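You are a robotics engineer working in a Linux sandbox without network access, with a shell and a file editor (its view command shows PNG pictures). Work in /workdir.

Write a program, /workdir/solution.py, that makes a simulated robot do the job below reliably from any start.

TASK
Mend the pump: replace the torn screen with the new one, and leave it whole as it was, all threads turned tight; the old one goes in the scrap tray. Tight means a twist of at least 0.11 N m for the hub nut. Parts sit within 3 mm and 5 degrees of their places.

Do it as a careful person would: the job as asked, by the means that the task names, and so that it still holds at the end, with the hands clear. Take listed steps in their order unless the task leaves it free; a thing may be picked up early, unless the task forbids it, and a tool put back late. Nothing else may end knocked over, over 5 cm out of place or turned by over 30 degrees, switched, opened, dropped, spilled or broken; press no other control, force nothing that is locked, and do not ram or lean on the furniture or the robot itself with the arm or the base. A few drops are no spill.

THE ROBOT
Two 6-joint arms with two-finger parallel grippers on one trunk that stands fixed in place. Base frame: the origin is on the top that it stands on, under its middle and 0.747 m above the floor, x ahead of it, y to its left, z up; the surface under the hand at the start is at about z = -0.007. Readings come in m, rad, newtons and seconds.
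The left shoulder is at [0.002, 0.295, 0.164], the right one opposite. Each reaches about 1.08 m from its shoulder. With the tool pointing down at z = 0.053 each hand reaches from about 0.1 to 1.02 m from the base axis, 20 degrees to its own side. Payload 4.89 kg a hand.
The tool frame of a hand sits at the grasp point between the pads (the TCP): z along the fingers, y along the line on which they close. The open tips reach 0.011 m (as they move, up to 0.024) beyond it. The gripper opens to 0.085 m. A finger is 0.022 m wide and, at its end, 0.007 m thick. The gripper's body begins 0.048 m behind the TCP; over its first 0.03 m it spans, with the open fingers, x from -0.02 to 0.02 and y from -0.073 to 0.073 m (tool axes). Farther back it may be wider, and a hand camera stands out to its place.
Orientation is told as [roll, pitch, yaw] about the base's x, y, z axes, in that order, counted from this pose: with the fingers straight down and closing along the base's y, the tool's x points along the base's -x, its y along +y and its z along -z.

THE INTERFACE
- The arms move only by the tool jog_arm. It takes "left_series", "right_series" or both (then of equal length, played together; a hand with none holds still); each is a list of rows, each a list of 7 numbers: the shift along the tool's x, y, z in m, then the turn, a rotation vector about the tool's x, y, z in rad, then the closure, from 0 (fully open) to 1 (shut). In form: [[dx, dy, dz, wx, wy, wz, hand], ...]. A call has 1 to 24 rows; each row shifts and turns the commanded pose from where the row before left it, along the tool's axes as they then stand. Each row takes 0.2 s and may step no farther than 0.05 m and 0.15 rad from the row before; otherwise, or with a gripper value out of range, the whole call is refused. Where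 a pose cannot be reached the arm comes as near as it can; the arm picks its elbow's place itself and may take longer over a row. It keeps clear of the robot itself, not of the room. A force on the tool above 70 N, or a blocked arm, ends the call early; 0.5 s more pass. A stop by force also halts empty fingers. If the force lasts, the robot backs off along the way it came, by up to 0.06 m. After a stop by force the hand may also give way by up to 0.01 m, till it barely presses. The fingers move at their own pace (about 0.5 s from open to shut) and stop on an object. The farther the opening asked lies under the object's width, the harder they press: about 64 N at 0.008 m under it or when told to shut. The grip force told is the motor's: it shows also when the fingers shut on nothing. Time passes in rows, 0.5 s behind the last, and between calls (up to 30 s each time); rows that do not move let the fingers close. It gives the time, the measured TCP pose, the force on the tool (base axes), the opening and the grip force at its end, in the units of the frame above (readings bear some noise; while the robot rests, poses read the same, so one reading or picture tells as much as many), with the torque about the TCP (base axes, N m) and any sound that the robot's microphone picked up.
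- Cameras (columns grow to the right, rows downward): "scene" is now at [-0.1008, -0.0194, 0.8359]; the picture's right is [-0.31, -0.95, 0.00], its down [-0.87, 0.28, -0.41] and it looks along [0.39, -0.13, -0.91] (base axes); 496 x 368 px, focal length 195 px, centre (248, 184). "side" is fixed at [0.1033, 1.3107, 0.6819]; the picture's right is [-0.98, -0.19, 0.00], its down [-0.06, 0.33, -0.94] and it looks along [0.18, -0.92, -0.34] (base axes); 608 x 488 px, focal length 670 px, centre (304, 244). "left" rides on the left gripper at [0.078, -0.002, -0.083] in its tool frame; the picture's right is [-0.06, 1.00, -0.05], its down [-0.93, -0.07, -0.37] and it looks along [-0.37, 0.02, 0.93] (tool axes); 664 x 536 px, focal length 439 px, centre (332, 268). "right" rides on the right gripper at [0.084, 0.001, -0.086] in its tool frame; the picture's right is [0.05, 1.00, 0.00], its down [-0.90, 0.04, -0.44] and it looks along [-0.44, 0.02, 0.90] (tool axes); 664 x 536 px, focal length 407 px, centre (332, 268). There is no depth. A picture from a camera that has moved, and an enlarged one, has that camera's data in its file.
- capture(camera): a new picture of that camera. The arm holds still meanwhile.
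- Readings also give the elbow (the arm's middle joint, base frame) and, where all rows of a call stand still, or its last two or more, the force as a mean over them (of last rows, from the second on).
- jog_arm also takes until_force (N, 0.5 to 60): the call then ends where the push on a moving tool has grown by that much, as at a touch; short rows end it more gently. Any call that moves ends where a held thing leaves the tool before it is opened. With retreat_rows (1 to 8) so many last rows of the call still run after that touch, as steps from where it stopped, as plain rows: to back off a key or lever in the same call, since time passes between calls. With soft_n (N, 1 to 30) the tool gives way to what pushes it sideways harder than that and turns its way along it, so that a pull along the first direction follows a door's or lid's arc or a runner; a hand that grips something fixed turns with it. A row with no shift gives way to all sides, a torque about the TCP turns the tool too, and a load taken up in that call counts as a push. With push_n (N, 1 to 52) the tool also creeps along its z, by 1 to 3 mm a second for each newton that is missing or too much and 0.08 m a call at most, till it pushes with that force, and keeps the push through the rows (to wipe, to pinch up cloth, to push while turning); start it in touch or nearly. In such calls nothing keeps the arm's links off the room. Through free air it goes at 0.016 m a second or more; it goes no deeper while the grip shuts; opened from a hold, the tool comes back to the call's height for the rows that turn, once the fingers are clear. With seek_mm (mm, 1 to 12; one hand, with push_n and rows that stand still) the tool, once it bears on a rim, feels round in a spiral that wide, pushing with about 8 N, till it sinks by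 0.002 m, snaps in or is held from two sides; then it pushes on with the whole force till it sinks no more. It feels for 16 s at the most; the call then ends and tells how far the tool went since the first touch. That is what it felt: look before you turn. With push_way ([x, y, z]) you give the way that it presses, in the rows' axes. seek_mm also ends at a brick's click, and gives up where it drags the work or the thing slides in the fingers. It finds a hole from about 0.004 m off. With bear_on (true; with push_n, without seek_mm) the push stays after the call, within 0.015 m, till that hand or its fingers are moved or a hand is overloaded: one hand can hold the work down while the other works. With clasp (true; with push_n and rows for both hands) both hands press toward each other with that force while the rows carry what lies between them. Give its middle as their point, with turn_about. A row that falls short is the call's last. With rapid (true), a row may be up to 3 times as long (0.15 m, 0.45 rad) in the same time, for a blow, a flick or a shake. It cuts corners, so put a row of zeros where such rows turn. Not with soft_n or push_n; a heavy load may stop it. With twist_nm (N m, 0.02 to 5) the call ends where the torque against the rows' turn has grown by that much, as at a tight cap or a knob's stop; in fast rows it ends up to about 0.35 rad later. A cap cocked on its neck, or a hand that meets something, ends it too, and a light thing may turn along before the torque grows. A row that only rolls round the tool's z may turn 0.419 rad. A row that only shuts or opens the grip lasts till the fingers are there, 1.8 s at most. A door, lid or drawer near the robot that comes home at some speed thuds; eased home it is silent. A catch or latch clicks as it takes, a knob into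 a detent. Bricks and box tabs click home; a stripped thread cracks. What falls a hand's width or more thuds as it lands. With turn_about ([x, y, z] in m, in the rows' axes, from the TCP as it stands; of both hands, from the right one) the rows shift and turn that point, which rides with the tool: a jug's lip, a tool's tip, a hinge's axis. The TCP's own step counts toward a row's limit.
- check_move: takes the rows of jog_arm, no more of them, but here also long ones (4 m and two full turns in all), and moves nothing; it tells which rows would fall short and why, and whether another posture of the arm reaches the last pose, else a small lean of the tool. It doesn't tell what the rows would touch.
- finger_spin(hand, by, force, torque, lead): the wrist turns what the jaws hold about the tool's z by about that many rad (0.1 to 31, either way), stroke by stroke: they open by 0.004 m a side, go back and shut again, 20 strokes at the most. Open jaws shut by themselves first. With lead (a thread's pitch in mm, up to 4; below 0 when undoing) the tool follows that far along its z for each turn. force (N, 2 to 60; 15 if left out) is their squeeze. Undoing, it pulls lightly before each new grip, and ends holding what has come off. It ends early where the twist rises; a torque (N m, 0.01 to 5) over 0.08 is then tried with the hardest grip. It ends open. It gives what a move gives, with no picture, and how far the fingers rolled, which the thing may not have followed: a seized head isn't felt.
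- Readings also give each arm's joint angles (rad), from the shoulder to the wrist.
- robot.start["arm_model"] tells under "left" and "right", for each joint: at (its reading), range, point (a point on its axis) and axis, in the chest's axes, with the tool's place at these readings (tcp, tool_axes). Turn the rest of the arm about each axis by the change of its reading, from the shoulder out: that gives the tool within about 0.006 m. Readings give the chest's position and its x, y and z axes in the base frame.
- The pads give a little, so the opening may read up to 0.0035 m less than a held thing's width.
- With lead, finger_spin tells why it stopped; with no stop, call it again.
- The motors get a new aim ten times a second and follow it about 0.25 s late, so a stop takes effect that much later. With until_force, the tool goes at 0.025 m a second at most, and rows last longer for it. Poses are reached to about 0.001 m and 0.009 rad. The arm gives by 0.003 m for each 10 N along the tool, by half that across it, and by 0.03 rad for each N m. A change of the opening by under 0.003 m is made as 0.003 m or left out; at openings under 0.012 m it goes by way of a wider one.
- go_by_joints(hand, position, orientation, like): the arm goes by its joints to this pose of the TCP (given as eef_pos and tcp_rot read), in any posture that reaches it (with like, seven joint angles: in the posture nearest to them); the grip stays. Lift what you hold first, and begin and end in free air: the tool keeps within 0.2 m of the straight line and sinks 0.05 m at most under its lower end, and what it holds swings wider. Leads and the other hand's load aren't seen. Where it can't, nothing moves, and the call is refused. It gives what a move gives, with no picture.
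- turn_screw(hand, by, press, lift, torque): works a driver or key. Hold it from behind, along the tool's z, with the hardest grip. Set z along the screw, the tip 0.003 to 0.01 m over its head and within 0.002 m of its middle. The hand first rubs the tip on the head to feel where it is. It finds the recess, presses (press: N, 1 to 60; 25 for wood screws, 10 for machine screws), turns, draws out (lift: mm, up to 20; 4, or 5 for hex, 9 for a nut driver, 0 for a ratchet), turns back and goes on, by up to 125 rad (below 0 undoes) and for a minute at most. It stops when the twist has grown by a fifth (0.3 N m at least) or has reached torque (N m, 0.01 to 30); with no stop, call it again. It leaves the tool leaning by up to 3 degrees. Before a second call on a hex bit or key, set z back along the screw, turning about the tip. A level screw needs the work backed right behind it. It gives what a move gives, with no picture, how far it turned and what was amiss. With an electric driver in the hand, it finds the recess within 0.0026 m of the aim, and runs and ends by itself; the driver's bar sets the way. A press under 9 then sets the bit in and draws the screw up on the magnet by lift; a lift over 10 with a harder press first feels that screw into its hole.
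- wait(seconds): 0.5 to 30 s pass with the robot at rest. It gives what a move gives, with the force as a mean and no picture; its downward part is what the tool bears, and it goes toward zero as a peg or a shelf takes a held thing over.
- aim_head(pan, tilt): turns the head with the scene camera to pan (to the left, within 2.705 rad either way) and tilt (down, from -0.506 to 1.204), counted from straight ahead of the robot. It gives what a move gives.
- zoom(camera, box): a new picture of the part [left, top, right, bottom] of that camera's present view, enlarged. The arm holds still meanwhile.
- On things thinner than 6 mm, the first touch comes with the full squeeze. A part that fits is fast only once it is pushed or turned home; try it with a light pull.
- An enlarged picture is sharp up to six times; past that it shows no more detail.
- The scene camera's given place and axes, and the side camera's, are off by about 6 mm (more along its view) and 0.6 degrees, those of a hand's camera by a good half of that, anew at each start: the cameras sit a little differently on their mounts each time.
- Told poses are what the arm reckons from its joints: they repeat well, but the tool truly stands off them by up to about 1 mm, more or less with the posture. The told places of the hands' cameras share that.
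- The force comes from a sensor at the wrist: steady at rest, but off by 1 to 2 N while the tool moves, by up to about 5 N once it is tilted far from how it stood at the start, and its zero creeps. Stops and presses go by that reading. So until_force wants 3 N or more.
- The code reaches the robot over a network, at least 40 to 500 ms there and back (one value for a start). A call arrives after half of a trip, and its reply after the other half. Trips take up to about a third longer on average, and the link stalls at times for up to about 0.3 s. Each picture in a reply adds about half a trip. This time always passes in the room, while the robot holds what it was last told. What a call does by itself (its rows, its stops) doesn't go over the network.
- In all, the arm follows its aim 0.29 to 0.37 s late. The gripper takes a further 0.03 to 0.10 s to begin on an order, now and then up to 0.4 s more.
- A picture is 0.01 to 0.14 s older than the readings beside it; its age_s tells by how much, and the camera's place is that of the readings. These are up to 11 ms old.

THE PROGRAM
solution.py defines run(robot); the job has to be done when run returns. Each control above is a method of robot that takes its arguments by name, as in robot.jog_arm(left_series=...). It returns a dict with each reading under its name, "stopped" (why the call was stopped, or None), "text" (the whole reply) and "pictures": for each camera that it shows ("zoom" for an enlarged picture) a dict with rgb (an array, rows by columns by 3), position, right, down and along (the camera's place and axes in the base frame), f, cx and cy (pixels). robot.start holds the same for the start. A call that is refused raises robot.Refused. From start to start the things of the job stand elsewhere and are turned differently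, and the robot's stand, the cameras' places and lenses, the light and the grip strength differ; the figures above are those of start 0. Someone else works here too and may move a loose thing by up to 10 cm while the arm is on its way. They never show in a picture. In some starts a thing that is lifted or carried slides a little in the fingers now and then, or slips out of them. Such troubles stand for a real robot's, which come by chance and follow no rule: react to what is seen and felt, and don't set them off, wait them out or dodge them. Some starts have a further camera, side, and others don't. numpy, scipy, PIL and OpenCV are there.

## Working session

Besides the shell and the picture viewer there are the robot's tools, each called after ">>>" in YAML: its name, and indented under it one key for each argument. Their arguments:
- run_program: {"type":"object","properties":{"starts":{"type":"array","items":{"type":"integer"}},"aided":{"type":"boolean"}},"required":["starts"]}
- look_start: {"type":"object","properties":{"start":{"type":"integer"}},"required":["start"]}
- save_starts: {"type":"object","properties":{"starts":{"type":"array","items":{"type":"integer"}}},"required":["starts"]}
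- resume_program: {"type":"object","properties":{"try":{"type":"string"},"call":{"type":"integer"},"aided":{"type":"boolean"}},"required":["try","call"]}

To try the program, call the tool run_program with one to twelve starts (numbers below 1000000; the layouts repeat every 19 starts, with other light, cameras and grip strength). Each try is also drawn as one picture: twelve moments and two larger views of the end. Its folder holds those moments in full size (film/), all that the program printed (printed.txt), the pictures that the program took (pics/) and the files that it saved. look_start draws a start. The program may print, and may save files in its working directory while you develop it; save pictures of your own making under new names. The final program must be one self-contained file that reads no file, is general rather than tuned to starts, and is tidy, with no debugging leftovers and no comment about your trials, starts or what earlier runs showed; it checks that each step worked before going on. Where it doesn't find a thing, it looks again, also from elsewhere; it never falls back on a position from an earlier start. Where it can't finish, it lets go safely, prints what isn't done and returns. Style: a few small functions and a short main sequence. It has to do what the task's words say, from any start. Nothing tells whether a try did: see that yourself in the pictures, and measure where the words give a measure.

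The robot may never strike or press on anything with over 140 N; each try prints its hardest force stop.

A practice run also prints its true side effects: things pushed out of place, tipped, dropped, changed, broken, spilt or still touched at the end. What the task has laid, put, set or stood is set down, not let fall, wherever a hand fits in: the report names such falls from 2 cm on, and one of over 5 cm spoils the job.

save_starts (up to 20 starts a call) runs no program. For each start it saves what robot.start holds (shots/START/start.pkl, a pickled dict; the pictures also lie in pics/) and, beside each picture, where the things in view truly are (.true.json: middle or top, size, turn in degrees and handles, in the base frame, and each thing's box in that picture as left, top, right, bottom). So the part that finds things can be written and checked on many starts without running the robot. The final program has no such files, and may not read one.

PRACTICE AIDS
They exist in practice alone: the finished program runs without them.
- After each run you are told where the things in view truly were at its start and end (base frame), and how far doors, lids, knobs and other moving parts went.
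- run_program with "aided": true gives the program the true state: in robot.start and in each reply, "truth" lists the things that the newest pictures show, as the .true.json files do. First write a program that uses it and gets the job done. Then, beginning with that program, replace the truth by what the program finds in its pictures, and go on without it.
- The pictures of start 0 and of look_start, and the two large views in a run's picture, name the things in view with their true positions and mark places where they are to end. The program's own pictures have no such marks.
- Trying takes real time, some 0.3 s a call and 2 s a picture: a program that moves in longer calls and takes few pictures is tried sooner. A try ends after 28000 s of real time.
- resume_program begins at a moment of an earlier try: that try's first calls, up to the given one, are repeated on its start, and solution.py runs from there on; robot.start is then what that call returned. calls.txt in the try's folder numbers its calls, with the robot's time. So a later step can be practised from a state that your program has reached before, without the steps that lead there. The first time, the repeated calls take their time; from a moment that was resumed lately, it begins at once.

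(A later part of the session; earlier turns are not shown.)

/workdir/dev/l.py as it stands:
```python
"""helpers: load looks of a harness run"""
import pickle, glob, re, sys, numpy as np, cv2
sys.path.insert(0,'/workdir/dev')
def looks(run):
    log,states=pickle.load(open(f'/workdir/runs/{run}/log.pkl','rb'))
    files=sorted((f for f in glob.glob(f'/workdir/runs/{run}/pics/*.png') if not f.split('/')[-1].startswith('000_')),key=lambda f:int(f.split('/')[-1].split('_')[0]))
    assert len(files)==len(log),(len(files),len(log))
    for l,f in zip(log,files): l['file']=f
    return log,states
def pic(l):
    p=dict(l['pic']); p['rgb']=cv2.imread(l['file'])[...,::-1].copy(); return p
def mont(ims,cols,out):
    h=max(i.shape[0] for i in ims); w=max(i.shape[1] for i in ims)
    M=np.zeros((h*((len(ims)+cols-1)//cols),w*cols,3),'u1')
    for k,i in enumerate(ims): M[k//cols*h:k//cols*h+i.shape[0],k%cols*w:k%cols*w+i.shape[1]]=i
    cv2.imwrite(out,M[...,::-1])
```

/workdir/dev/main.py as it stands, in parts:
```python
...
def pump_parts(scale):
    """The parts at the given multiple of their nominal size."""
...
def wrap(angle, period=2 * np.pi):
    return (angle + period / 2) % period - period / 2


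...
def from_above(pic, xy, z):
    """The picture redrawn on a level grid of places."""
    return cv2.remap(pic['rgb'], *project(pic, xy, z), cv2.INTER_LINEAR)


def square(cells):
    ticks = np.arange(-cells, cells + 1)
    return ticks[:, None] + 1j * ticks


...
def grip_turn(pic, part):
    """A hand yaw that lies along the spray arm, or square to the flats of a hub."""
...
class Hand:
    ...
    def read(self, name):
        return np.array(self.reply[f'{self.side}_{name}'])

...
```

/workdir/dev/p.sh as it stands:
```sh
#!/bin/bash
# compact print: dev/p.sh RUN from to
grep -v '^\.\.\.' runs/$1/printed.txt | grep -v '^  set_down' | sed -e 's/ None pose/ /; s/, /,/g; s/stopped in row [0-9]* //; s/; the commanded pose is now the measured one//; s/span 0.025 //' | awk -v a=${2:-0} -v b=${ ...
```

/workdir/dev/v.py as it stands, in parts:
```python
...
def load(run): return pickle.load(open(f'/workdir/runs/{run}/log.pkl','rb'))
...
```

```bash
cd /workdir && dev/p.sh 021_start19 385 99999 200 | grep -v '!! SLID' | head -120
```

```text
     match 388 nut score 0.68 (0.2400,-0.6709) err mm (-0+0.1j) dz -0.3
     turn nut 34.7 err 0.2
    feel 391  right False pose [0.2397,-0.6704,-0.0037,-0.002,-0.002,-0.965] F [0.3,-0.4,0.3] Tz 0.01 w 0.046 0.1 
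  grasp 392 nut right  [0.2397,-0.6704,-0.0036,-0.002,-0.002,-0.965] F [0.3,-0.2,0.4] Tz -0.01 w 0.0296 62.3 ([0.24,-0.671,0.0],102.0,0,-0.007)
  lift 394 nut right  [0.2391,-0.6704,0.3096,0.002,-0.002,-0.965] F [0.5,0.2,-1.0] Tz -0.03 w 0.0296 61.8 ([0.24,-0.671,0.313],102.0,0,0.306)
     match 398 nut span 0.012 score 0.41 (0.2986,-0.1146) err mm (5.6+5.4j) dz -10.2
   HOLD nut 0.41 (8.7-0j)
    feel 399  right True pose [0.2925,-0.1211,0.1392,0.002,0.002,0.785] F [0.7,-2.0,-0.8] Tz -0.02 w 0.0296 60.6 
  thread_on 399 nut right  [0.2925,-0.1211,0.1392,0.002,0.002,0.785] F [0.7,-2.0,-0.8] Tz -0.02 w 0.0296 60.6 ([0.293,-0.12,0.153],-158.0,0,0.146)
  let_go 401 nut right  [0.2923,-0.1202,0.1737,0.002,0.002,0.785] F [0.4,0.1,-0.4] Tz -0.03 w 0.0464 0.0 ([0.293,-0.121,0.136],-156.0,0,0.129)
     match 404 nut score 0.52 (0.2900,-0.1236) err mm (-3-2.6j) dz 6.7
     turn nut 1.6 err 0.1
    feel 408  right False pose [0.2907,-0.1239,0.1395,0.002,0.002,0.812] F [0.4,-0.3,-0.1] Tz 0.0 w 0.046 0.1 
  grasp 409 nut right  [0.2904,-0.1238,0.1397,0.002,0.002,0.812] F [0.2,-0.1,0.3] Tz 0.0 w 0.0296 62.3 ([0.293,-0.121,0.136],-156.0,0,0.129)
     stroke 411 z 0.1399 F [-1.4,11.1,5.2] Tz -0.03 w 0.0296 ([0.288,-0.123,0.136],32.0,1,0.129)
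     stroke 417 z 0.1393 F [0.2,8.5,3.8] Tz -0.02 w 0.0296 ([0.289,-0.123,0.135],77.0,1,0.128)
     stroke 423 z 0.1384 F [0.8,5.8,1.8] Tz 0.02 w 0.0296 ([0.29,-0.122,0.134],122.0,0,0.127)
nut: the jaws lost the nut
  let_go 429 nut right  [0.2899,-0.124,0.1726,-0.005,-0.002,3.3002] F [0.5,-0.2,-0.6] Tz -0.02 w 0.0456 0.1 ([0.29,-0.122,0.134],121.0,0,0.126)
     match 434 nut score 0.43 (0.2874,-0.1251) err mm (-2.6-3.1j) dz 9.9
     turn nut 9.3 err 0.8
    feel 438  right False pose [0.2879,-0.1244,0.1396,0.0,0.0,0.948] F [0.1,-0.3,0.5] Tz 0.01 w 0.0456 0.0 
nut: the jaws did not shut on the nut
     match 442 nut score 0.46 (0.2874,-0.1255) err mm (-2.6-3.5j) dz 9.9
     turn nut 10.6 err 1.1
    feel 446  right False pose [0.2875,-0.126,0.1385,0.0,0.0,0.965] F [0.2,0.1,0.5] Tz 0.02 w 0.046 0.1 
nut: the jaws did not shut on the nut
     match 450 nut score 0.48 (0.2873,-0.1256) err mm (-2.7-3.6j) dz 9.9
     turn nut 12.3 err 1.8
    feel 454  right False pose [0.288,-0.1258,0.1397,0.002,-0.002,0.997] F [0.5,-0.3,0.3] Tz -0.01 w 0.0456 0.1 
nut: the jaws did not shut on the nut
     match 458 nut score 0.47 (0.2872,-0.1258) err mm (-2.8-3.8j) dz 9.9
     turn nut 17.2 err 0.7
    feel 461  right False pose [0.2876,-0.1257,0.1387,-0.004,-0.001,1.084] F [0.3,-0.3,0.1] Tz 0.0 w 0.0464 0.1 
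nut: the jaws did not shut on the nut
Stopped because the jaws did not shut on the nut. Not done: screw on the nut,press on the cap.
FINAL housing moved 4.0 mm 42 deg; cap(302,-145.0,-77,0) nut(1,5.5,-105,0) spray arm(1,0.0,145,0) ring(1,-0.7,-48,0) guard(1,-0.5,3,0) new screen(1,-0.0,-45,0)
END t 764.1
                                                                                                                                                                                                        
```

```bash
cd /workdir && dev/p.sh 021_start28 390 520 200 | grep -v '!! SLID' | head -80; echo; dev/p.sh 021_start1 390 510 200 | grep -v '!! SLID' | head -60
```

```text
  lift 391 nut right  [0.3194,-0.6406,0.3102,-0.002,0.002,-0.712] F [-0.3,0.0,-0.6] Tz 0.01 w 0.0337 40.6 ([0.319,-0.641,0.314],71.0,0,0.306)
     match 395 nut span 0.012 score 0.45 (0.2615,-0.1166) err mm (-0.5-0.6j) dz 0.2
   HOLD nut 0.45 (-0.7-0.3j)
    feel 396  right True pose [0.2622,-0.1155,0.1545,0.0,0.003,0.787] F [-0.4,0.8,0.7] Tz 0.04 w 0.0337 41.6 
  thread_on 396 nut right  [0.2622,-0.1155,0.1545,0.0,0.003,0.787] F [-0.4,0.8,0.7] Tz 0.04 w 0.0337 41.6 ([0.262,-0.116,0.159],157.0,0,0.151)
  let_go 398 nut right  [0.2616,-0.1166,0.1985,0.0,0.002,0.785] F [-0.4,-0.2,-0.8] Tz 0.02 w 0.0496 0.1 ([0.262,-0.116,0.159],157.0,0,0.151)
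     match 401 nut score 0.60 (0.2623,-0.1163) err mm (0.3-0.3j) dz -0.5
     turn nut 44.7 err 0.2
    feel 405  right False pose [0.2626,-0.1163,0.154,0.0,0.004,0.778] F [-0.5,0.0,-0.6] Tz 0.02 w 0.0496 0.1 
  grasp 406 nut right  [0.2621,-0.1158,0.1542,0.003,0.002,0.779] F [-2.1,3.1,0.2] Tz 0.01 w 0.0337 77.7 ([0.262,-0.116,0.159],157.0,0,0.151)
     stroke 408 z 0.1537 F [-0.5,2.9,3.0] Tz 0.06 w 0.0337 ([0.262,-0.116,0.158],-10.0,0,0.15)
     stroke 414 z 0.1526 F [-0.7,3.5,2.1] Tz 0.03 w 0.0337 ([0.262,-0.116,0.157],35.0,0,0.149)
     stroke 420 z 0.1512 F [-0.5,0.0,2.4] Tz 0.04 w 0.0337 ([0.262,-0.116,0.156],80.0,0,0.148)
     stroke 426 z 0.1496 F [0.5,3.8,0.4] Tz 0.03 w 0.0337 ([0.262,-0.116,0.155],125.0,0,0.147)
     stroke 502 z 0.1471 F [-8.1,11.6,2.0] Tz 0.03 w 0.034 ([0.271,-0.131,0.153],145.0,0,0.145)
   | 505 right hand out of reach,approached as far as the arm can: row 16 (row 16: joint 6 at its end (1 is at the shoulder); short by 0.001 m and 0.157 rad)
nut: the right hand cannot reach its goal
  let_go 507 nut right  [0.2717,-0.1313,0.1987,-0.002,-0.007,3.5762] F [-1.0,0.2,-1.0] Tz 0.0 w 0.0496 0.0 ([0.271,-0.13,0.153],145.0,0,0.145)
     match 513 nut score 0.52 (0.2709,-0.1311) err mm (-0.1-1.1j) dz 0.0
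     match 515 nut score 0.54 (0.2705,-0.1311) err mm (-0.5-1.1j) dz 0.0
     turn nut 32.3 err -0.2
    feel 518  right False pose [0.2712,-0.1308,0.1495,0.004,0.002,0.562] F [-1.1,0.4,-0.5] Tz 0.03 w 0.0496 0.0 
  grasp 519 nut right  [0.2711,-0.1305,0.1498,0.002,0.002,0.562] F [-0.7,-0.9,-0.6] Tz 0.03 w 0.0337 77.5 ([0.271,-0.13,0.153],145.0,0,0.145)

  let_go 390 nut left  [0.2744,0.0049,0.1975,0.002,-0.005,-0.78] F [1.2,0.3,-0.7] Tz -0.01 w 0.0491 0.0 ([0.275,0.005,0.157],-22.0,0,0.149)
     match 394 nut score 0.41 (0.2749,0.0054) err mm (-0.1+0.4j) dz -0.5
     turn nut 4.1 err 3.6
    feel 397  left False pose [0.2741,0.0054,0.1523,0.0,0.007,-0.716] F [1.5,-0.2,-0.1] Tz 0.01 w 0.0491 0.0 
  grasp 398 nut left  [0.2755,0.0053,0.1529,0.002,0.005,-0.716] F [1.3,-0.4,0.6] Tz 0.0 w 0.034 61.8 ([0.275,0.005,0.157],-22.0,0,0.149)
     stroke 400 z 0.1526 F [3.8,-0.8,2.7] Tz 0.03 w 0.034 ([0.275,0.005,0.156],175.0,0,0.148)
     stroke 406 z 0.1515 F [0.9,2.0,2.7] Tz 0.02 w 0.0335 ([0.275,0.005,0.155],-139.0,0,0.147)
     stroke 412 z 0.1504 F [2.4,0.3,2.9] Tz 0.03 w 0.0335 ([0.275,0.005,0.154],-93.0,0,0.146)
     stroke 418 z 0.1488 F [0.5,0.9,0.3] Tz 0.02 w 0.0332 ([0.275,0.005,0.152],-47.0,0,0.144)
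     stroke 424 z 0.1474 F [1.4,-0.4,2.4] Tz 0.02 w 0.0332 ([0.275,0.005,0.151],-2.0,0,0.143)
     stroke 431 z 0.1463 F [2.6,0.6,3.1] Tz 0.03 w 0.0332 ([0.275,0.005,0.15],43.0,0,0.142)
     stroke 489 z 0.1464 F [14.1,15.0,6.1] Tz 0.25 w 0.0332 ([0.273,0.003,0.15],70.0,1,0.142)
  let_go 491 nut left  [0.2681,-0.0012,0.1978,-0.021,-0.002,-3.8902] F [1.5,0.4,-0.6] Tz 0.0 w 0.0491 0.1 ([0.275,0.005,0.149],70.0,0,0.141)
   | 493 left hand out of reach,approached as far as the arm can: row 1 (row 1: joint 6 at its end (1 is at the shoulder); short by 0.01 m and 0.07 rad)
nut: the left hand cannot reach its goal
     match 499 nut score 0.44 (0.2744,0.0055) err mm (-0.6+0.5j) dz -0.4
     turn nut 3.7 err 1.2
    feel 502  left False pose [0.2747,0.0057,0.1447,0.0,-0.002,-0.726] F [0.9,0.2,-0.8] Tz 0.02 w 0.0491 0.1 
  grasp 503 nut left  [0.2746,0.0054,0.145,-0.001,-0.002,-0.728] F [0.8,0.3,-0.6] Tz -0.01 w 0.0332 61.6 ([0.275,0.005,0.149],70.0,0,0.141)
      tw 505 True yaw -0.747 Tz -0.11 nut 73.0 housing 128.0
```

```bash
cd /workdir && python3 -c "
import pickle
s=pickle.load(open('shots/1/start.pkl','rb'))
print(s['arm_model']['left']['range']); print(s['arm_model']['right']['range']); print(s.keys())
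"; grep -E 'tw ' runs/021_start28/printed.txt | head; grep -E 'tw ' runs/021_start1/printed.txt | head; sed -n '425,436p;485,494p' runs/021_start1/calls.txt | cut -c1-260; ls runs/021_start1
```

```text
[[-2.96706, 2.96706], [-1.65806, 1.95477], [0.0, 0.0], [0.03491, 2.86234], [-1.15192, 4.76475], [-2.96706, 2.96706], [-3.05433, 3.05433]]
[[-2.96706, 2.96706], [-1.65806, 1.95477], [0.0, 0.0], [0.03491, 2.86234], [-1.15192, 4.76475], [-2.96706, 2.96706], [-3.05433, 3.05433]]
dict_keys(['stopped', 'text', 'clock', 'left_eef_pos', 'left_tcp_rot', 'left_contact_force', 'left_torque', 'left_width', 'left_grasp_force', 'left_joint angles', 'left_elbow', 'right_eef_pos', 'right_tcp_rot', 'right_contact_force', 'right_torque', 'right_width', 'right_grasp_force', 'right_joint angles', 'right_elbow', 'chest position', 'chest axes', 'head pan, tilt', 'pictures', 'arm_model'])
      tw 541 True yaw -1.649 Tz -0.04 nut 153.0 housing -95.0
      tw 505 True yaw -0.747 Tz -0.11 nut 73.0 housing 128.0
425 722.2 s jog_arm
426 723.4 s jog_arm
427 726.9 s jog_arm
428 728.0 s jog_arm
429 729.0 s jog_arm
430 734.9 s jog_arm
431 738.4 s jog_arm
432 739.4 s jog_arm
433 740.5 s jog_arm
434 744.1 s jog_arm
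435 745.9 s jog_arm
436 746.8 s jog_arm
485 801.7 s jog_arm
486 802.6 s jog_arm
487 803.5 s jog_arm
488 804.5 s jog_arm
489 805.4 s jog_arm
490 807.7 s jog_arm
491 809.1 s jog_arm
492 810.0 s jog_arm
493 810.9 s jog_arm
494 812.4 s jog_arm
calls.txt
film
film.png
log.pkl
pics
printed.txt
solution.py
```

```bash
cd /workdir && for d in runs/021_start*; do echo "$d $(grep FINAL $d/printed.txt | cut -c1-200) $(grep '^END' $d/printed.txt)"; done; dev/p.sh 021_start19 0 385 200 | grep -v '!! SLID' | grep -E 'guard|measure|tw' | cut -c1-220 | head -40
```

```text
runs/021_start1 FINAL housing moved 1.0 mm 0 deg; cap(1,0.1,1,0) nut(1,0.6,-58,0) spray arm(1,0.4,-4,0) ring(2,0.2,3,0) guard(1,0.7,0,0) new screen(1,1.2,-94,0) END t 901.8
runs/021_start13 FINAL housing moved 0.0 mm 0 deg; cap(1,0.2,-1,0) nut(1,0.0,-81,0) spray arm(1,-0.1,-2,0) ring(1,-0.5,0,0) guard(1,0.0,45,0) new screen(1,0.9,-63,0) END t 858.1
runs/021_start14 FINAL housing moved 0.0 mm 0 deg; cap(1,0.2,1,0) nut(1,0.2,16,0) spray arm(1,0.2,-1,0) ring(1,-0.2,10,0) guard(1,0.5,0,0) new screen(1,0.5,-130,0) END t 959.2
runs/021_start15 FINAL housing moved 1.0 mm 0 deg; cap(1,-0.9,-1,0) nut(1,-0.2,-89,0) spray arm(1,-0.3,-1,0) ring(1,-0.4,3,0) guard(1,0.2,0,0) new screen(1,0.8,-145,0) END t 786.8
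runs/021_start16 FINAL housing moved 0.0 mm 1 deg; cap(1,-0.4,-3,0) nut(1,-0.8,-26,0) spray arm(0,-1.0,2,0) ring(1,-0.8,48,0) guard(1,-0.4,-1,0) new screen(1,0.2,13,0) END t 851.3
runs/021_start17 FINAL housing moved 0.0 mm 0 deg; cap(1,-1.0,0,0) nut(1,-0.6,-12,0) spray arm(1,-0.9,1,0) ring(1,-1.2,4,0) guard(1,-0.8,0,0) new screen(1,-0.4,-106,0) END t 893.7
runs/021_start18 FINAL housing moved 0.0 mm 0 deg; cap(1,-0.1,0,0) nut(1,0.3,83,0) spray arm(0,-0.3,-1,0) ring(0,-0.1,-4,0) guard(0,-0.0,0,0) new screen(1,0.4,-21,0) END t 799.1
runs/021_start19 FINAL housing moved 4.0 mm 42 deg; cap(302,-145.0,-77,0) nut(1,5.5,-105,0) spray arm(1,0.0,145,0) ring(1,-0.7,-48,0) guard(1,-0.5,3,0) new screen(1,-0.0,-45,0) END t 764.1
runs/021_start27 FINAL housing moved 0.0 mm 0 deg; cap(1,0.2,2,0) nut(1,-0.1,31,0) spray arm(1,-0.0,-1,0) ring(1,0.0,0,0) guard(1,-0.3,0,0) new screen(1,0.5,61,0) END t 885.9
runs/021_start28 FINAL housing moved 17.9 mm 1 deg; cap(1,1.2,-4,0) nut(1,-0.1,-126,0) spray arm(1,-0.0,-1,0) ring(17,0.0,-27,0) guard(1,-0.3,0,0) new screen(1,0.5,-24,0) END t 1028.5
runs/021_start3 FINAL housing moved 0.0 mm 0 deg; cap(1,-0.2,-21,0) nut(1,-0.0,-65,0) spray arm(1,0.1,-1,0) ring(1,0.1,-3,0) guard(1,-0.0,0,0) new screen(1,0.1,123,0) END t 913.9
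runs/021_start7 FINAL housing moved 2.2 mm 1 deg; cap(1,-0.0,-40,0) nut(1,-0.6,-49,0) spray arm(1,-0.9,-2,0) ring(1,-0.2,20,0) guard(1,0.2,0,0) new screen(1,0.6,138,0) END t 902.6
  measure 68   (0.2944,-0.1207) (0.2249,0.1283) z -0.0073 scale 1.000 cpu 6.2 ([0.295,-0.122,0.07],-169.0,0,-0.007) [0.152,0.153,0.154]
== call 215 t 371.2 take_off ('guard',)
  spare_place 215 guard right cost 0.75 (0.1100,-0.6700) 0.03
  spare_place 215 guard left cost 0.41 (0.4800,0.4300) -1.38
     match 221 guard score 0.81 (0.2911,-0.1211) err mm (-1.9-0.1j) dz 0.2
     turn guard 32.3 err -0.2
  grasp 227 guard right  [0.2922,-0.1215,0.077,-0.01,0.545,1.344] F [4.3,2.2,-0.1] Tz 0.01 w 0.0332 62.7 ([0.292,-0.121,0.078],-125.0,0,0.068)
  lift 230 guard right  [0.2899,-0.122,0.311,0.0,0.553,1.349] F [0.3,0.0,-1.2] Tz -0.03 w 0.0332 62.5 ([0.29,-0.122,0.312],-125.0,0,0.302)
  spare_place 230 guard right cost 0.75 (0.1100,-0.6700) 0.03
  let_go 236 guard right  [0.1096,-0.6698,0.0425,-0.007,0.548,0.023] F [0.1,-0.7,-0.9] Tz -0.07 w 0.05 0.0 ([0.111,-0.671,0.002],159.0,0,-0.007)
== call 295 t 502.2 refit ('guard',)
     match 304 guard score 0.84 (0.1097,-0.6708) err mm (-1.3+0.2j) dz -0.3
     turn guard 1.5 err -0.0
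  grasp 309 guard right  [0.1098,-0.6713,0.0005,-0.004,0.55,0.024] F [0.6,-0.2,-0.1] Tz -0.05 w 0.0332 62.9 ([0.111,-0.671,0.002],159.0,0,-0.007)
  lift 311 guard right  [0.1107,-0.6705,0.3097,0.0,0.552,0.023] F [0.1,-0.5,-1.5] Tz -0.06 w 0.0332 62.5 ([0.112,-0.671,0.311],159.0,0,0.301)
     match 315 guard span 0.012 score 0.54 (0.2907,-0.1205) err mm (-0.3-0.5j) dz 0.5
   HOLD guard 0.54 0.2j
   | STOP 318 (right hand): it sank and bears again,or is held from two sides
  thread_on 319 guard right  [0.2939,-0.1219,0.077,0.049,0.548,1.368] F [0.8,0.5,0.6] Tz -0.02 w 0.0332 62.4 ([0.293,-0.121,0.079],-126.0,3,0.065)
  let_go 321 guard right  [0.2975,-0.1229,0.1731,0.049,0.546,1.368] F [0.2,0.5,-0.7] Tz 0.0 w 0.05 0.1 ([0.293,-0.121,0.078],-126.0,0,0.068)
     match 325 guard score 0.77 (0.2914,-0.1217) err mm (-1.6-0.7j) dz 1.0
     turn guard 31.9 err 0.4
     match 328 guard score 0.77 (0.2914,-0.1216) err mm (-1.6-0.6j) dz 1.0
     turn guard 31.9 err 0.4
```

```bash
cd /workdir && python3 - <<'E'
import json,glob
for s in (0,1,12,13,19,28,31,32):
    fs=glob.glob(f'shots/{s}/**/*.true.json',recursive=True)
    T={}
    for f in fs:
        d=json.load(open(f))
        for t in (d if isinstance(d,list) else d.get('things',d.get('truth',[]))): T[t['name']]=t
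    print(s,{n:T[n].get('yaw') for n in T if n in('pump housing','filter guard','spray arm','hub nut','bearing ring','spindle cap','torn screen','new screen')})
print(json.dumps(T['filter guard'])); print(json.dumps(T['new screen'])); print(list(T))
E
dev/p.sh 021_start19 0 230 200 | grep -v '!! SLID' | cut -c1-200 | sed -n '1,200p' | grep -E 'housing|spray|ring|measure|guard' | head -40; grep 'SLID' runs/021_start19/printed.txt | head -30 | cut -c1-150
```

```text
0 {'pump housing': -169.0, 'new screen': 129.0, 'filter guard': -169.0, 'bearing ring': -169.0, 'spray arm': -169.0, 'hub nut': -169.0, 'spindle cap': -169.0, 'torn screen': -169.0}
1 {'pump housing': 128.0, 'new screen': -150.0, 'filter guard': 128.0, 'spray arm': 128.0, 'hub nut': -162.0, 'spindle cap': 128.0, 'torn screen': 128.0}
12 {'pump housing': -106.0, 'new screen': -170.0, 'filter guard': -106.0, 'spray arm': -106.0, 'hub nut': -7.0, 'spindle cap': -106.0, 'torn screen': -106.0}
13 {'pump housing': -44.0, 'new screen': -174.0, 'filter guard': -44.0, 'spray arm': -44.0, 'hub nut': -44.0, 'spindle cap': -44.0, 'torn screen': -44.0}
19 {'pump housing': -169.0, 'new screen': 129.0, 'filter guard': -169.0, 'spray arm': -169.0, 'hub nut': -169.0, 'spindle cap': -169.0, 'torn screen': -169.0}
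28 {'pump housing': -96.0, 'new screen': 175.0, 'filter guard': -96.0, 'spray arm': -96.0, 'hub nut': 63.0, 'spindle cap': -96.0, 'torn screen': -96.0}
31 {'pump housing': -106.0, 'new screen': -170.0, 'filter guard': -106.0, 'spray arm': -106.0, 'hub nut': -7.0, 'spindle cap': -106.0, 'torn screen': -106.0}
32 {'pump housing': -44.0, 'new screen': -174.0, 'filter guard': -44.0, 'spray arm': -44.0, 'hub nut': -44.0, 'spindle cap': -44.0, 'torn screen': -44.0}
{"name": "filter guard", "centre": [0.282, -0.129, 0.08], "size": [0.133, 0.133, 0.019], "yaw": -44.0, "tilt": 0, "foot_top_z": [0.07, 0.089]}
{"name": "new screen", "centre": [0.245, -0.36, 0.002], "size": [0.129, 0.129, 0.017], "yaw": -174.0, "tilt": 0, "foot_top_z": [-0.007, 0.01]}
['pump housing', 'new screen', 'filter guard', 'spray arm', 'hub nut', 'spindle cap', 'torn screen', 'scrap tray', 'leaflet', 'ketchup bottle']
     turn spray arm 9.0 err -2.0
     turn spray arm 13.0 err 2.0
  measure 68   (0.2944,-0.1207) (0.2249,0.1283) z -0.0073 scale 1.000 cpu 6.2 ([0.295,-0.122,0.07],-169.0,0,-0.007) [0.152,0.153,0.154]
== call 171 t 291.2 take_off ('spray arm',)
  spare_place 171 spray arm right cost 1.17 (0.3800,-0.3300) 1.32
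  spare_place 171 spray arm left cost 0.15 (0.4400,0.2900) -0.33
     match 178 spray arm score 0.50 (0.2916,-0.1212) err mm (-1.4-0.2j) dz -0.3
     turn spray arm 55.2 err -0.8
  grasp 185 spray arm left  [0.2916,-0.1207,0.1041,-0.002,0.007,-2.181] F [-0.5,0.2,0.4] Tz 0.0 w 0.0436 62.1 ([0.293,-0.121,0.11],-124.0,0,0.101)
  lift 188 spray arm left  [0.291,-0.1211,0.3102,0.0,0.005,-2.181] F [-0.4,-0.2,-1.0] Tz -0.01 w 0.0436 62.8 ([0.292,-0.121,0.316],-124.0,0,0.307)
  spare_place 188 spray arm left cost 0.15 (0.4400,0.2900) -0.33
  let_go 194 spray arm left  [0.4397,0.2899,0.0426,-0.005,0.003,-0.33] F [-0.1,0.0,0.0] Tz -0.02 w 0.0592 0.0 ([0.441,0.29,0.002],-18.0,0,-0.007)
== call 194 t 336.1 take_off ('ring',)
  spare_place 194 ring right cost 0.60 (0.4000,-0.3200) 0.29
  spare_place 194 ring left cost 0.58 (0.4000,0.2100) -0.55
     match 201 ring score 0.48 (0.2921,-0.1215) err mm (-0.9-0.5j) dz 0.4
  grasp 206 ring right  [0.292,-0.1215,0.0894,0.002,0.007,0.911] F [0.1,-0.1,0.8] Tz 0.01 w 0.03 62.4 ([0.292,-0.121,0.094],-125.0,0,0.087)
  lift 209 ring right  [0.2911,-0.1216,0.3093,0.002,0.003,0.911] F [-0.3,0.0,-0.9] Tz -0.01 w 0.03 62.7 ([0.292,-0.121,0.314],-125.0,0,0.307)
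  spare_place 209 ring right cost 0.60 (0.4000,-0.3200) 0.29
  let_go 215 ring right  [0.4001,-0.3203,0.043,-0.003,-0.003,0.281] F [0.0,-0.1,-0.2] Tz -0.02 w 0.0448 0.0 ([0.402,-0.32,-0.001],-161.0,0,-0.007)
== call 215 t 371.2 take_off ('guard',)
  spare_place 215 guard right cost 0.75 (0.1100,-0.6700) 0.03
  spare_place 215 guard left cost 0.41 (0.4800,0.4300) -1.38
     match 221 guard score 0.81 (0.2911,-0.1211) err mm (-1.9-0.1j) dz 0.2
     turn guard 32.3 err -0.2
  grasp 227 guard right  [0.2922,-0.1215,0.077,-0.01,0.545,1.344] F [4.3,2.2,-0.1] Tz 0.01 w 0.0332 62.7 ([0.292,-0.121,0.078],-125.0,0,0.068)
  lift 230 guard right  [0.2899,-0.122,0.311,0.0,0.553,1.349] F [0.3,0.0,-1.2] Tz -0.03 w 0.0332 62.5 ([0.29,-0.122,0.312],-125.0,0,0.302)
  spare_place 230 guard right cost 0.75 (0.1100,-0.6700) 0.03
   !! SLID 100 cap [  1.3  -0.  -47.5   0. ] ([0.41, -0.4, 0.003], 156.0, 0, -0.007) tcp z 0.0662
   !! SLID 136 nut [-0.4  0.  -2.4  0. ] ([0.293, -0.121, 0.132], 167.0, 0, 0.125) tcp z 0.154
   !! SLID 171 nut [  1.   -0.9 -44.2   0. ] ([0.24, -0.671, 0.0], 102.0, 0, -0.007) tcp z 0.0662
   !! SLID 194 spray arm [  1.8  -0.7 -46.4   0. ] ([0.441, 0.29, 0.002], -18.0, 0, -0.007) tcp z 0.0664
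   !! SLID 215 ring [  1.6  -0.5 -48.5   0. ] ([0.402, -0.32, -0.001], -161.0, 0, -0.007) tcp z 0.0668
   !! SLID 231 guard [ 0.9 -0.2 -3.   1. ] ([0.11, -0.67, 0.307], 159.0, 1, 0.296) tcp z 0.3353
   !! SLID 236 guard [ -0.   -1.3 -38.5  -1. ] ([0.111, -0.671, 0.002], 159.0, 0, -0.007) tcp z 0.0688
   !! SLID 260 torn screen [ -0.2   0.4 -44.7   0. ] ([0.232, 0.128, 0.005], -171.0, 0, -0.003) tcp z 0.0734
   !! SLID 295 new screen [ 8.000e-01 -1.000e-01 -1.139e+02  0.000e+00] ([0.293, -0.121, 0.06], -173.0, 0, 0.051) tcp z 0.199
   !! SLID 318 guard [-0.4  0.7  0.5  3. ] ([0.293, -0.121, 0.079], -126.0, 3, 0.065) tcp z 0.1033
   !! SLID 320 guard [-0.1  0.1 -0.9 -3. ] ([0.293, -0.121, 0.078], -126.0, 0, 0.068) tcp z 0.1032
   !! SLID 321 guard [  0.4   3.7 -96.2   0. ] ([0.293, -0.121, 0.078], -126.0, 0, 0.068) tcp z 0.1994
   !! SLID 347 ring [  1.7  -0.3 -82.8   0. ] ([0.292, -0.121, 0.094], -175.0, 0, 0.087) tcp z 0.1966
   !! SLID 373 spray arm [  0.3  -2.  -68.4   0. ] ([0.293, -0.121, 0.11], 16.0, 0, 0.101) tcp z 0.1964
   !! SLID 395 nut [ 0.6 -0.   6.2  0. ] ([0.292, -0.119, 0.319], -157.0, 0, 0.312) tcp z 0.333
   !! SLID 396 nut [-0.6  0.4  4.   0. ] ([0.292, -0.12, 0.183], -158.0, 0, 0.176) tcp z 0.193
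   !! SLID 400 nut [ -0.9  -1.5 -18.1   0. ] ([0.293, -0.121, 0.136], -156.0, 0, 0.129) tcp z 0.1641
   !! SLID 401 nut [  0.1   0.1 -33.4   0. ] ([0.293, -0.121, 0.136], -156.0, 0, 0.129) tcp z 0.1975
   !! SLID 414 nut [-1.  -2.2  0.7  0. ] ([0.287, -0.122, 0.136], 32.0, 0, 0.129) tcp z 0.1628
   !! SLID 420 nut [-2.2  0.6 -0.7  0. ] ([0.29, -0.122, 0.135], 76.0, 0, 0.127) tcp z 0.1625
   !! SLID 427 nut [-0.1  1.7 -4.1  0. ] ([0.29, -0.122, 0.134], 121.0, 0, 0.126) tcp z 0.1656
   !! SLID 429 nut [ -0.8  -2.1 -30.8   0. ] ([0.29, -0.122, 0.134], 121.0, 0, 0.126) tcp z 0.1964
```

```bash
cd /workdir && dev/p.sh 021_start19 68 172 200 | grep -v '!! SLID' | cut -c1-200; for d in runs/021_start* runs/020_start* runs/019_start*; do echo "$d $(grep -A3 'grasp.* nut' $d/printed.txt | head -2 | sed 's/.*Tz/Tz/' | tr '\n' ' ' | cut -c1-200)"; done
```

```text
  measure 68   (0.2944,-0.1207) (0.2249,0.1283) z -0.0073 scale 1.000 cpu 6.2 ([0.295,-0.122,0.07],-169.0,0,-0.007) [0.152,0.153,0.154]
== call 68 t 110.8 pull_off ('cap',)
     match 74 cap score 0.61 (0.2945,-0.1203) err mm (-0.5+0.7j) dz -0.3
    feel 77  right False pose [0.2949,-0.1197,0.1397,0.0,-0.003,0.906] F [-0.5,-0.1,0.8] Tz 0.01 w 0.0368 0.0 
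  grasp 78 cap right  [0.295,-0.1198,0.1399,0.0,-0.003,0.906] F [0.1,-0.8,1.3] Tz 0.0 w 0.0208 62.6 ([0.294,-0.121,0.148],-169.0,0,0.138)
    feel 84  left True pose [0.2802,-0.0586,0.0717,0.0,0.803,1.128] F [1.3,2.2,3.0] Tz -0.04 w 0.0 53.0 
   | 87 heard: pop
    feel 93  right False pose [0.2955,-0.1197,0.1569,0.0,-0.003,0.906] F [-0.2,0.2,-0.4] Tz -0.02 w 0.0208 62.4 
  lift 94 cap right  [0.2944,-0.1201,0.3105,0.0,-0.003,0.906] F [-0.6,0.0,-0.1] Tz -0.01 w 0.0208 62.9 ([0.294,-0.121,0.318],-169.0,0,0.308)
  spare_place 94 cap right cost 0.17 (0.4100,-0.4000) 0.06
    feel 98  right True pose [0.411,-0.4002,-0.0053,0.002,-0.002,0.058] F [-0.2,-0.1,1.5] Tz 0.02 w 0.0204 62.8 
  let_go 100 cap right  [0.4103,-0.4,0.0424,0.002,-0.004,0.056] F [-0.5,-0.2,-0.4] Tz -0.01 w 0.0368 0.0 ([0.41,-0.4,0.003],156.0,0,-0.007)
== call 100 t 162.8 unscrew ('nut',)
  spare_place 100 nut right cost 0.53 (0.2400,-0.6700) -0.95
  spare_place 100 nut left cost 0.14 (0.4400,0.2800) -0.35
     match 105 nut score 0.53 (0.2935,-0.1212) err mm (-0.5-0.2j) dz 0.2
     turn nut 33.3 err -0.2
    feel 109  right False pose [0.2936,-0.1209,0.1236,0.005,-0.004,0.581] F [-0.2,0.0,0.6] Tz 0.02 w 0.046 0.1 
  grasp 110 nut right  [0.2937,-0.1213,0.1239,0.005,-0.005,0.579] F [3.3,-0.9,0.6] Tz 0.01 w 0.0296 62.2 ([0.294,-0.121,0.128],-169.0,0,0.12)
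     stroke 112 z 0.1247 F [-0.5,1.8,-8.9] Tz -0.04 w 0.0296 ([0.292,-0.121,0.128],-13.0,0,0.121)
     stroke 118 z 0.1260 F [0.8,-1.8,-7.2] Tz -0.04 w 0.0296 ([0.294,-0.122,0.129],-58.0,0,0.122)
     stroke 124 z 0.1273 F [-0.3,1.6,-9.9] Tz -0.05 w 0.0296 ([0.293,-0.121,0.13],-103.0,0,0.123)
     stroke 130 z 0.1288 F [-0.5,0.7,-6.2] Tz -0.04 w 0.0296 ([0.293,-0.121,0.131],-148.0,0,0.124)
     stroke 136 z 0.1302 F [0.0,0.9,-6.3] Tz -0.04 w 0.0296 ([0.293,-0.121,0.132],167.0,0,0.125)
     stroke 142 z 0.1317 F [-0.4,0.6,-6.5] Tz -0.04 w 0.0296 ([0.293,-0.121,0.133],121.0,0,0.126)
     stroke 148 z 0.1329 F [-0.3,0.4,-6.3] Tz -0.04 w 0.0296 ([0.293,-0.121,0.134],76.0,0,0.127)
     stroke 154 z 0.1343 F [0.3,0.3,-9.7] Tz -0.04 w 0.0296 ([0.293,-0.121,0.135],31.0,0,0.128)
    feel 161  right False pose [0.2931,-0.121,0.1473,-0.006,0.002,3.2982] F [-0.4,0.5,-0.2] Tz -0.01 w 0.0296 62.9 
     stroke 161 z 0.1473 F [-0.4,0.5,-0.2] Tz -0.01 w 0.0296 ([0.293,-0.121,0.148],-14.0,0,0.141)
    feel 163  right False pose [0.2932,-0.1211,0.1576,-0.006,0.002,3.2982] F [-0.6,-0.2,-0.6] Tz -0.02 w 0.0296 62.4 
  lift 164 nut right  [0.2929,-0.1212,0.3099,-0.006,0.002,3.2982] F [-0.3,0.0,0.1] Tz -0.02 w 0.0296 61.9 ([0.293,-0.121,0.311],-14.0,0,0.304)
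  spare_place 164 nut right cost 0.53 (0.2400,-0.6700) -0.95
    feel 169  right True pose [0.2405,-0.6708,-0.0014,-0.003,0.0,-0.951] F [-0.6,0.4,1.0] Tz 0.01 w 0.0296 62.0 
  let_go 171 nut right  [0.2401,-0.6697,0.0424,-0.003,-0.002,-0.953] F [-0.3,0.2,-0.3] Tz -0.01 w 0.0456 0.0 ([0.24,-0.671,0.0],102.0,0,-0.007)
== call 171 t 291.2 take_off ('spray arm',)
  spare_place 171 spray arm right cost 1.17 (0.3800,-0.3300) 1.32
  spare_place 171 spray arm left cost 0.15 (0.4400,0.2900) -0.33
runs/021_start1 Tz 0.03 w 0.0332 61.1 ([0.275, 0.005, 0.151], -162.0, 0, 0.143) Tz -0.01 w 0.0332 ([0.275, 0.005, 0.151], -2.0, 0, 0.143) 
runs/021_start13 Tz -0.02 w 0.0304 83.8 ([0.282, -0.13, 0.13], -44.0, 0, 0.123) Tz -0.05 w 0.0304 ([0.282, -0.13, 0.131], 76.0, 0, 0.123) 
runs/021_start14 Tz 0.03 w 0.0304 48.8 ([0.278, 0.149, 0.141], 165.0, 0, 0.133) Tz 0.0 w 0.0304 ([0.278, 0.149, 0.141], -28.0, 0, 0.134) 
runs/021_start15 Tz 0.0 w 0.0331 29.7 ([0.314, -0.096, 0.15], -63.0, 0, 0.142) Tz -0.04 w 0.0331 ([0.314, -0.096, 0.151], 78.0, 0, 0.143) 
runs/021_start16 Tz 0.02 w 0.0315 42.1 ([0.243, 0.114, 0.136], 113.0, 0, 0.129) Tz -0.01 w 0.0315 ([0.243, 0.114, 0.137], -82.0, 0, 0.129) 
runs/021_start17 Tz -0.03 w 0.0329 93.1 ([0.368, 0.107, 0.146], 174.0, 0, 0.138) Tz -0.03 w 0.0329 ([0.368, 0.107, 0.147], -29.0, 0, 0.139) 
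runs/021_start18 Tz 0.01 w 0.0297 34.7 ([0.253, 0.06, 0.132], -75.0, 0, 0.125) Tz -0.03 w 0.0297 ([0.253, 0.06, 0.132], 94.0, 0, 0.125) 
runs/021_start19 Tz 0.01 w 0.0296 62.2 ([0.294, -0.121, 0.128], -169.0, 0, 0.12) Tz -0.04 w 0.0296 ([0.292, -0.121, 0.128], -13.0, 0, 0.121) 
runs/021_start27 Tz 0.01 w 0.0336 85.8 ([0.423, 0.079, 0.146], 50.0, 0, 0.138) Tz -0.03 w 0.0336 ([0.423, 0.079, 0.147], -118.0, 0, 0.139) 
runs/021_start28 Tz 0.04 w 0.0337 77.6 ([0.263, -0.115, 0.151], 63.0, 0, 0.143) Tz 0.0 w 0.0337 ([0.263, -0.115, 0.152], -145.0, 0, 0.144) 
runs/021_start3 Tz 0.01 w 0.0291 43.2 ([0.18, 0.167, 0.132], -76.0, 0, 0.125) Tz -0.04 w 0.0291 ([0.18, 0.167, 0.132], 66.0, 0, 0.125) 
runs/021_start7 Tz 0.01 w 0.034 53.5 ([0.223, 0.154, 0.149], 90.0, 0, 0.141) Tz -0.01 w 0.034 ([0.223, 0.154, 0.15], -124.0, 0, 0.142) 
runs/020_start13 
runs/019_start13 
```

```bash
cd /workdir && python3 - <<'E'
import sys,glob
sys.path.insert(0,'dev')
from l import *
for d in sorted(glob.glob('runs/0[12]*_start*')):
    try: log,_=pickle.load(open(d+'/log.pkl','rb'))
    except Exception as e: continue
    ys=[];
    for l in log:
        t=l['truth'].get('pump housing')
        if t and (not ys or abs(ys[-1][1]-t['yaw'])>1.5): ys.append((l['n'],t['yaw']))
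    if len(ys)>1: print(d,ys)
E
```

```text
Traceback (most recent call last):
  File "<stdin>", line 9, in <module>
AttributeError: 'list' object has no attribute 'get'
```

```bash
cd /workdir && python3 - <<'E'
import sys,glob
sys.path.insert(0,'dev')
from l import *
n=0
for d in sorted(glob.glob('runs/0[12]*_start*')):
    try:
        log,_=pickle.load(open(d+'/log.pkl','rb'))
        ys=[];
        for l in log:
            t=l['truth'].get('pump housing')
            if t and (not ys or abs(ys[-1][1]-t['yaw'])>1.5): ys.append((l['n'],t['yaw']))
        T=log[8]['truth']
        n+=1
        print(d,'nut-housing',(T['hub nut']['yaw']-T['pump housing']['yaw'])%360,ys if len(ys)>1 else '')
    except Exception as e: continue
print(n)
E
```

```text
runs/017_start0 nut-housing 0.0 
runs/017_start3 nut-housing 0.0 
runs/017_start5 nut-housing 91.0 [(5, -82.0), (431, -88.0), (447, -95.0), (462, -109.0), (478, -124.0)]
runs/017_start8 nut-housing 177.0 
runs/018_start1 nut-housing 70.0 
runs/018_start10 nut-housing 304.0 
runs/018_start11 nut-housing 340.0 
runs/018_start12 nut-housing 99.0 
runs/018_start13 nut-housing 0.0 
runs/018_start2 nut-housing 0.0 
runs/018_start3 nut-housing 0.0 
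runs/018_start4 nut-housing 304.0 
runs/018_start5 nut-housing 91.0 
runs/018_start6 nut-housing 115.0 
runs/018_start7 nut-housing 188.0 [(4, -100.0), (497, -104.0), (632, -156.0), (650, -158.0)]
runs/018_start9 nut-housing 159.0 
runs/021_start1 nut-housing 70.0 
runs/021_start13 nut-housing 0.0 
runs/021_start14 nut-housing 257.0 
runs/021_start15 nut-housing 0.0 
runs/021_start16 nut-housing 274.0 
runs/021_start17 nut-housing 291.0 
runs/021_start18 nut-housing 0.0 
runs/021_start19 nut-housing 0.0 [(4, -169.0), (178, -129.0), (434, -127.0)]
runs/021_start27 nut-housing 177.0 
runs/021_start28 nut-housing 159.0 
runs/021_start3 nut-housing 0.0 
runs/021_start7 nut-housing 188.0 
28
```

```bash
cd /workdir && cat > dev/t_arm.py <<'E'
import sys,glob,re
sys.path.insert(0,'dev')
from l import *
import main as M
cases=[]
for d in sorted(glob.glob('runs/021_start*')+glob.glob('runs/018_start*')):
    run=d.split('/')[1]
    try: log,_=looks(run)
    except Exception as e: print(run,e); continue
    ns=[int(x) for x in re.findall(r'measure (\d+)',open(d+'/printed.txt').read())]
    for l in log:
        kind='home' if l['n'] in ns else 'sight' if any(m[0]=='spray arm' and m[3]==0.025 and m[4]>0.3 for m in l.get('m',[])) else None
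        if kind:
            T=l['truth']; t=T['spray arm']; sc=T['pump housing']['size'][2]/0.154
            cases.append((run,kind,l,sc,complex(*t['centre'][:2]),t['foot_top_z'][0],np.radians(t['yaw'])))
pickle.dump(cases,open('dev/armcases.pkl','wb'))
ims=[]
for run,kind,l,sc,xy,z,yaw in cases[:24]:
    ims.append(M.from_above(pic(l),xy+M.square(110)*0.0014,z+0.014*sc))
mont(ims,6,'m.png'); print(len(cases),[c[1] for c in cases[:24]])
E
python3 dev/t_arm.py
```

```text
116 ['home', 'sight', 'home', 'sight', 'sight', 'sight', 'sight', 'home', 'sight', 'sight', 'sight', 'sight', 'home', 'sight', 'sight', 'sight', 'sight', 'sight', 'sight', 'sight', 'sight', 'home', 'home', 'sight']
```

View /workdir/m.png

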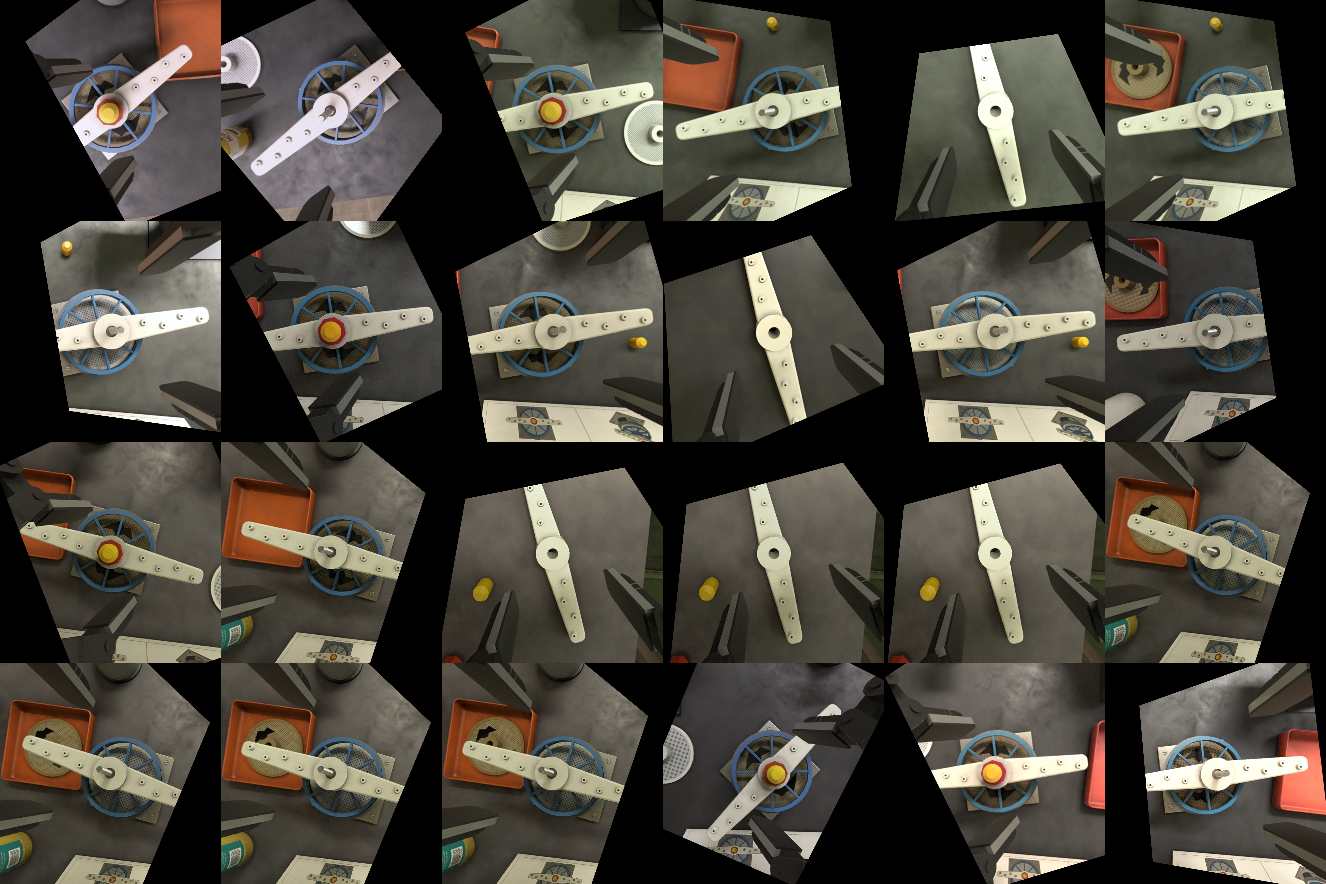

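```bash
cd /workdir && cat > dev/t_arm2.py <<'E'
import sys
sys.path.insert(0,'dev')
from l import *
import main as M
cases=pickle.load(open('dev/armcases.pkl','rb'))
def blade_turn(pic, arm, a, b, d):
    turns = np.linspace(0, np.pi, 720, endpoint=False)
    side = arm.reach * np.linspace(0.25 + 1j*a, 0.9 + 1j*b, 40)
    tones = []
    for edge in (side - 1j*d, side + 1j*d):
        outline = np.r_[edge, -edge, edge.conj(), -edge.conj()] * np.exp(1j * turns[:, None])
        tones.append(M.from_above(pic, arm.xy + outline, arm.z + 0.75*arm.circles[0, 1]).min(-1).astype(int))
    contrast = np.clip(tones[0] - tones[1], -60, 60).mean(1)
    weight = np.maximum(contrast - 0.7 * contrast.max(), 0)
    return np.angle(weight @ np.exp(2j * turns)) / 2, contrast.max()
P=[pic(c[2]) for c in cases]
rng=np.random.default_rng(0)
def ev(f):
    E=[];S=[]
    for (run,kind,l,sc,xy,z,yaw),p in zip(cases,P):
        arm=M.pump_parts(sc)['spray arm']; arm.xy=xy+0.0005*complex(*rng.normal(size=2)); arm.z=z
        r=f(p,arm); S.append(r[1]); E.append(np.degrees(M.wrap(r[0]-yaw,np.pi)))
    E=np.array(E); return 'rms %.2f max %.2f score mean %.1f min %.1f'%(np.sqrt((E**2).mean()),abs(E).max(),np.mean(S),np.min(S))
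print('old',ev(lambda p,a:(M.grip_turn(p,a),0)))
for a in (0.13,0.14,0.15):
  for b in (0.08,0.09,0.1):
    print(a,b,ev(lambda p,arm:blade_turn(p,arm,a,b,0.0012)),'|',ev(lambda p,arm:blade_turn(p,arm,a,b,0.0025)))
E
python3 dev/t_arm2.py
```

```text
old rms 1.05 max 2.93 score mean 0.0 min 0.0
0.13 0.08 rms 0.56 max 2.54 score mean 41.2 min 19.4 | rms 0.44 max 1.66 score mean 48.9 min 33.6
0.13 0.09 rms 0.55 max 2.42 score mean 36.5 min 19.1 | rms 0.52 max 2.63 score mean 48.5 min 29.7
0.13 0.1 rms 0.60 max 3.26 score mean 26.1 min 18.7 | rms 0.50 max 1.55 score mean 44.6 min 29.5
0.14 0.08 rms 0.55 max 2.94 score mean 26.3 min 12.8 | rms 0.55 max 2.17 score mean 43.6 min 28.7
0.14 0.09 rms 0.75 max 2.40 score mean 21.3 min 13.8 | rms 0.58 max 2.61 score mean 40.6 min 26.4
0.14 0.1 rms 0.78 max 2.07 score mean 21.4 min 13.7 | rms 0.58 max 2.52 score mean 33.5 min 20.7
0.15 0.08 rms 0.70 max 2.06 score mean 17.4 min 7.7 | rms 0.56 max 2.41 score mean 31.7 min 17.3
0.15 0.09 rms 1.19 max 3.15 score mean 15.0 min 8.3 | rms 0.77 max 2.52 score mean 26.3 min 15.8
0.15 0.1 rms 1.40 max 3.73 score mean 15.9 min 9.1 | rms 1.01 max 2.84 score mean 23.8 min 16.6
```

```bash
cd /workdir && sed -i 's/for a in (0.13,0.14,0.15)/for a in (0.115,0.122,0.128)/; s/for b in (0.08,0.09,0.1)/for b in (0.072,0.078,0.084)/' dev/t_arm2.py && python3 dev/t_arm2.py && sed -i 's/0.7 \* contrast.max()/0.85 * contrast.max()/' dev/t_arm2.py && python3 dev/t_arm2.py
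```

```text
old rms 1.05 max 2.93 score mean 0.0 min 0.0
0.115 0.072 rms 0.55 max 1.70 score mean 39.3 min 17.2 | rms 0.44 max 1.43 score mean 48.1 min 29.0
0.115 0.078 rms 0.53 max 1.67 score mean 44.2 min 17.8 | rms 0.48 max 2.32 score mean 49.2 min 24.5
0.115 0.084 rms 0.58 max 2.54 score mean 44.6 min 21.8 | rms 0.49 max 1.70 score mean 49.2 min 31.0
0.122 0.072 rms 0.57 max 2.98 score mean 42.8 min 17.4 | rms 0.45 max 1.19 score mean 48.9 min 34.0
0.122 0.078 rms 0.54 max 2.21 score mean 45.4 min 19.9 | rms 0.50 max 2.92 score mean 49.5 min 27.2
0.122 0.084 rms 0.51 max 1.99 score mean 46.0 min 22.3 | rms 0.48 max 2.69 score mean 49.5 min 29.7
0.128 0.072 rms 0.61 max 2.74 score mean 42.3 min 20.7 | rms 0.48 max 2.68 score mean 49.0 min 29.7
0.128 0.078 rms 0.54 max 2.24 score mean 43.4 min 20.7 | rms 0.55 max 3.01 score mean 49.1 min 29.4
0.128 0.084 rms 0.57 max 2.50 score mean 41.9 min 20.5 | rms 0.53 max 2.58 score mean 49.0 min 30.4
old rms 1.05 max 2.93 score mean 0.0 min 0.0
0.115 0.072 rms 0.63 max 2.01 score mean 39.3 min 17.2 | rms 0.46 max 1.59 score mean 48.1 min 29.0
0.115 0.078 rms 0.53 max 1.41 score mean 44.2 min 17.8 | rms 0.47 max 2.26 score mean 49.2 min 24.5
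0.115 0.084 rms 0.61 max 2.57 score mean 44.6 min 21.8 | rms 0.48 max 1.94 score mean 49.2 min 31.0
0.122 0.072 rms 0.59 max 2.96 score mean 42.8 min 17.4 | rms 0.47 max 1.57 score mean 48.9 min 34.0
0.122 0.078 rms 0.56 max 2.29 score mean 45.4 min 19.9 | rms 0.50 max 2.95 score mean 49.5 min 27.2
0.122 0.084 rms 0.52 max 2.09 score mean 46.0 min 22.3 | rms 0.49 max 2.83 score mean 49.5 min 29.7
0.128 0.072 rms 0.63 max 3.08 score mean 42.3 min 20.7 | rms 0.48 max 2.34 score mean 49.0 min 29.7
0.128 0.078 rms 0.58 max 2.94 score mean 43.4 min 20.7 | rms 0.53 max 2.77 score mean 49.1 min 29.4
0.128 0.084 rms 0.63 max 3.30 score mean 41.9 min 20.5 | rms 0.50 max 2.40 score mean 49.0 min 30.4
```

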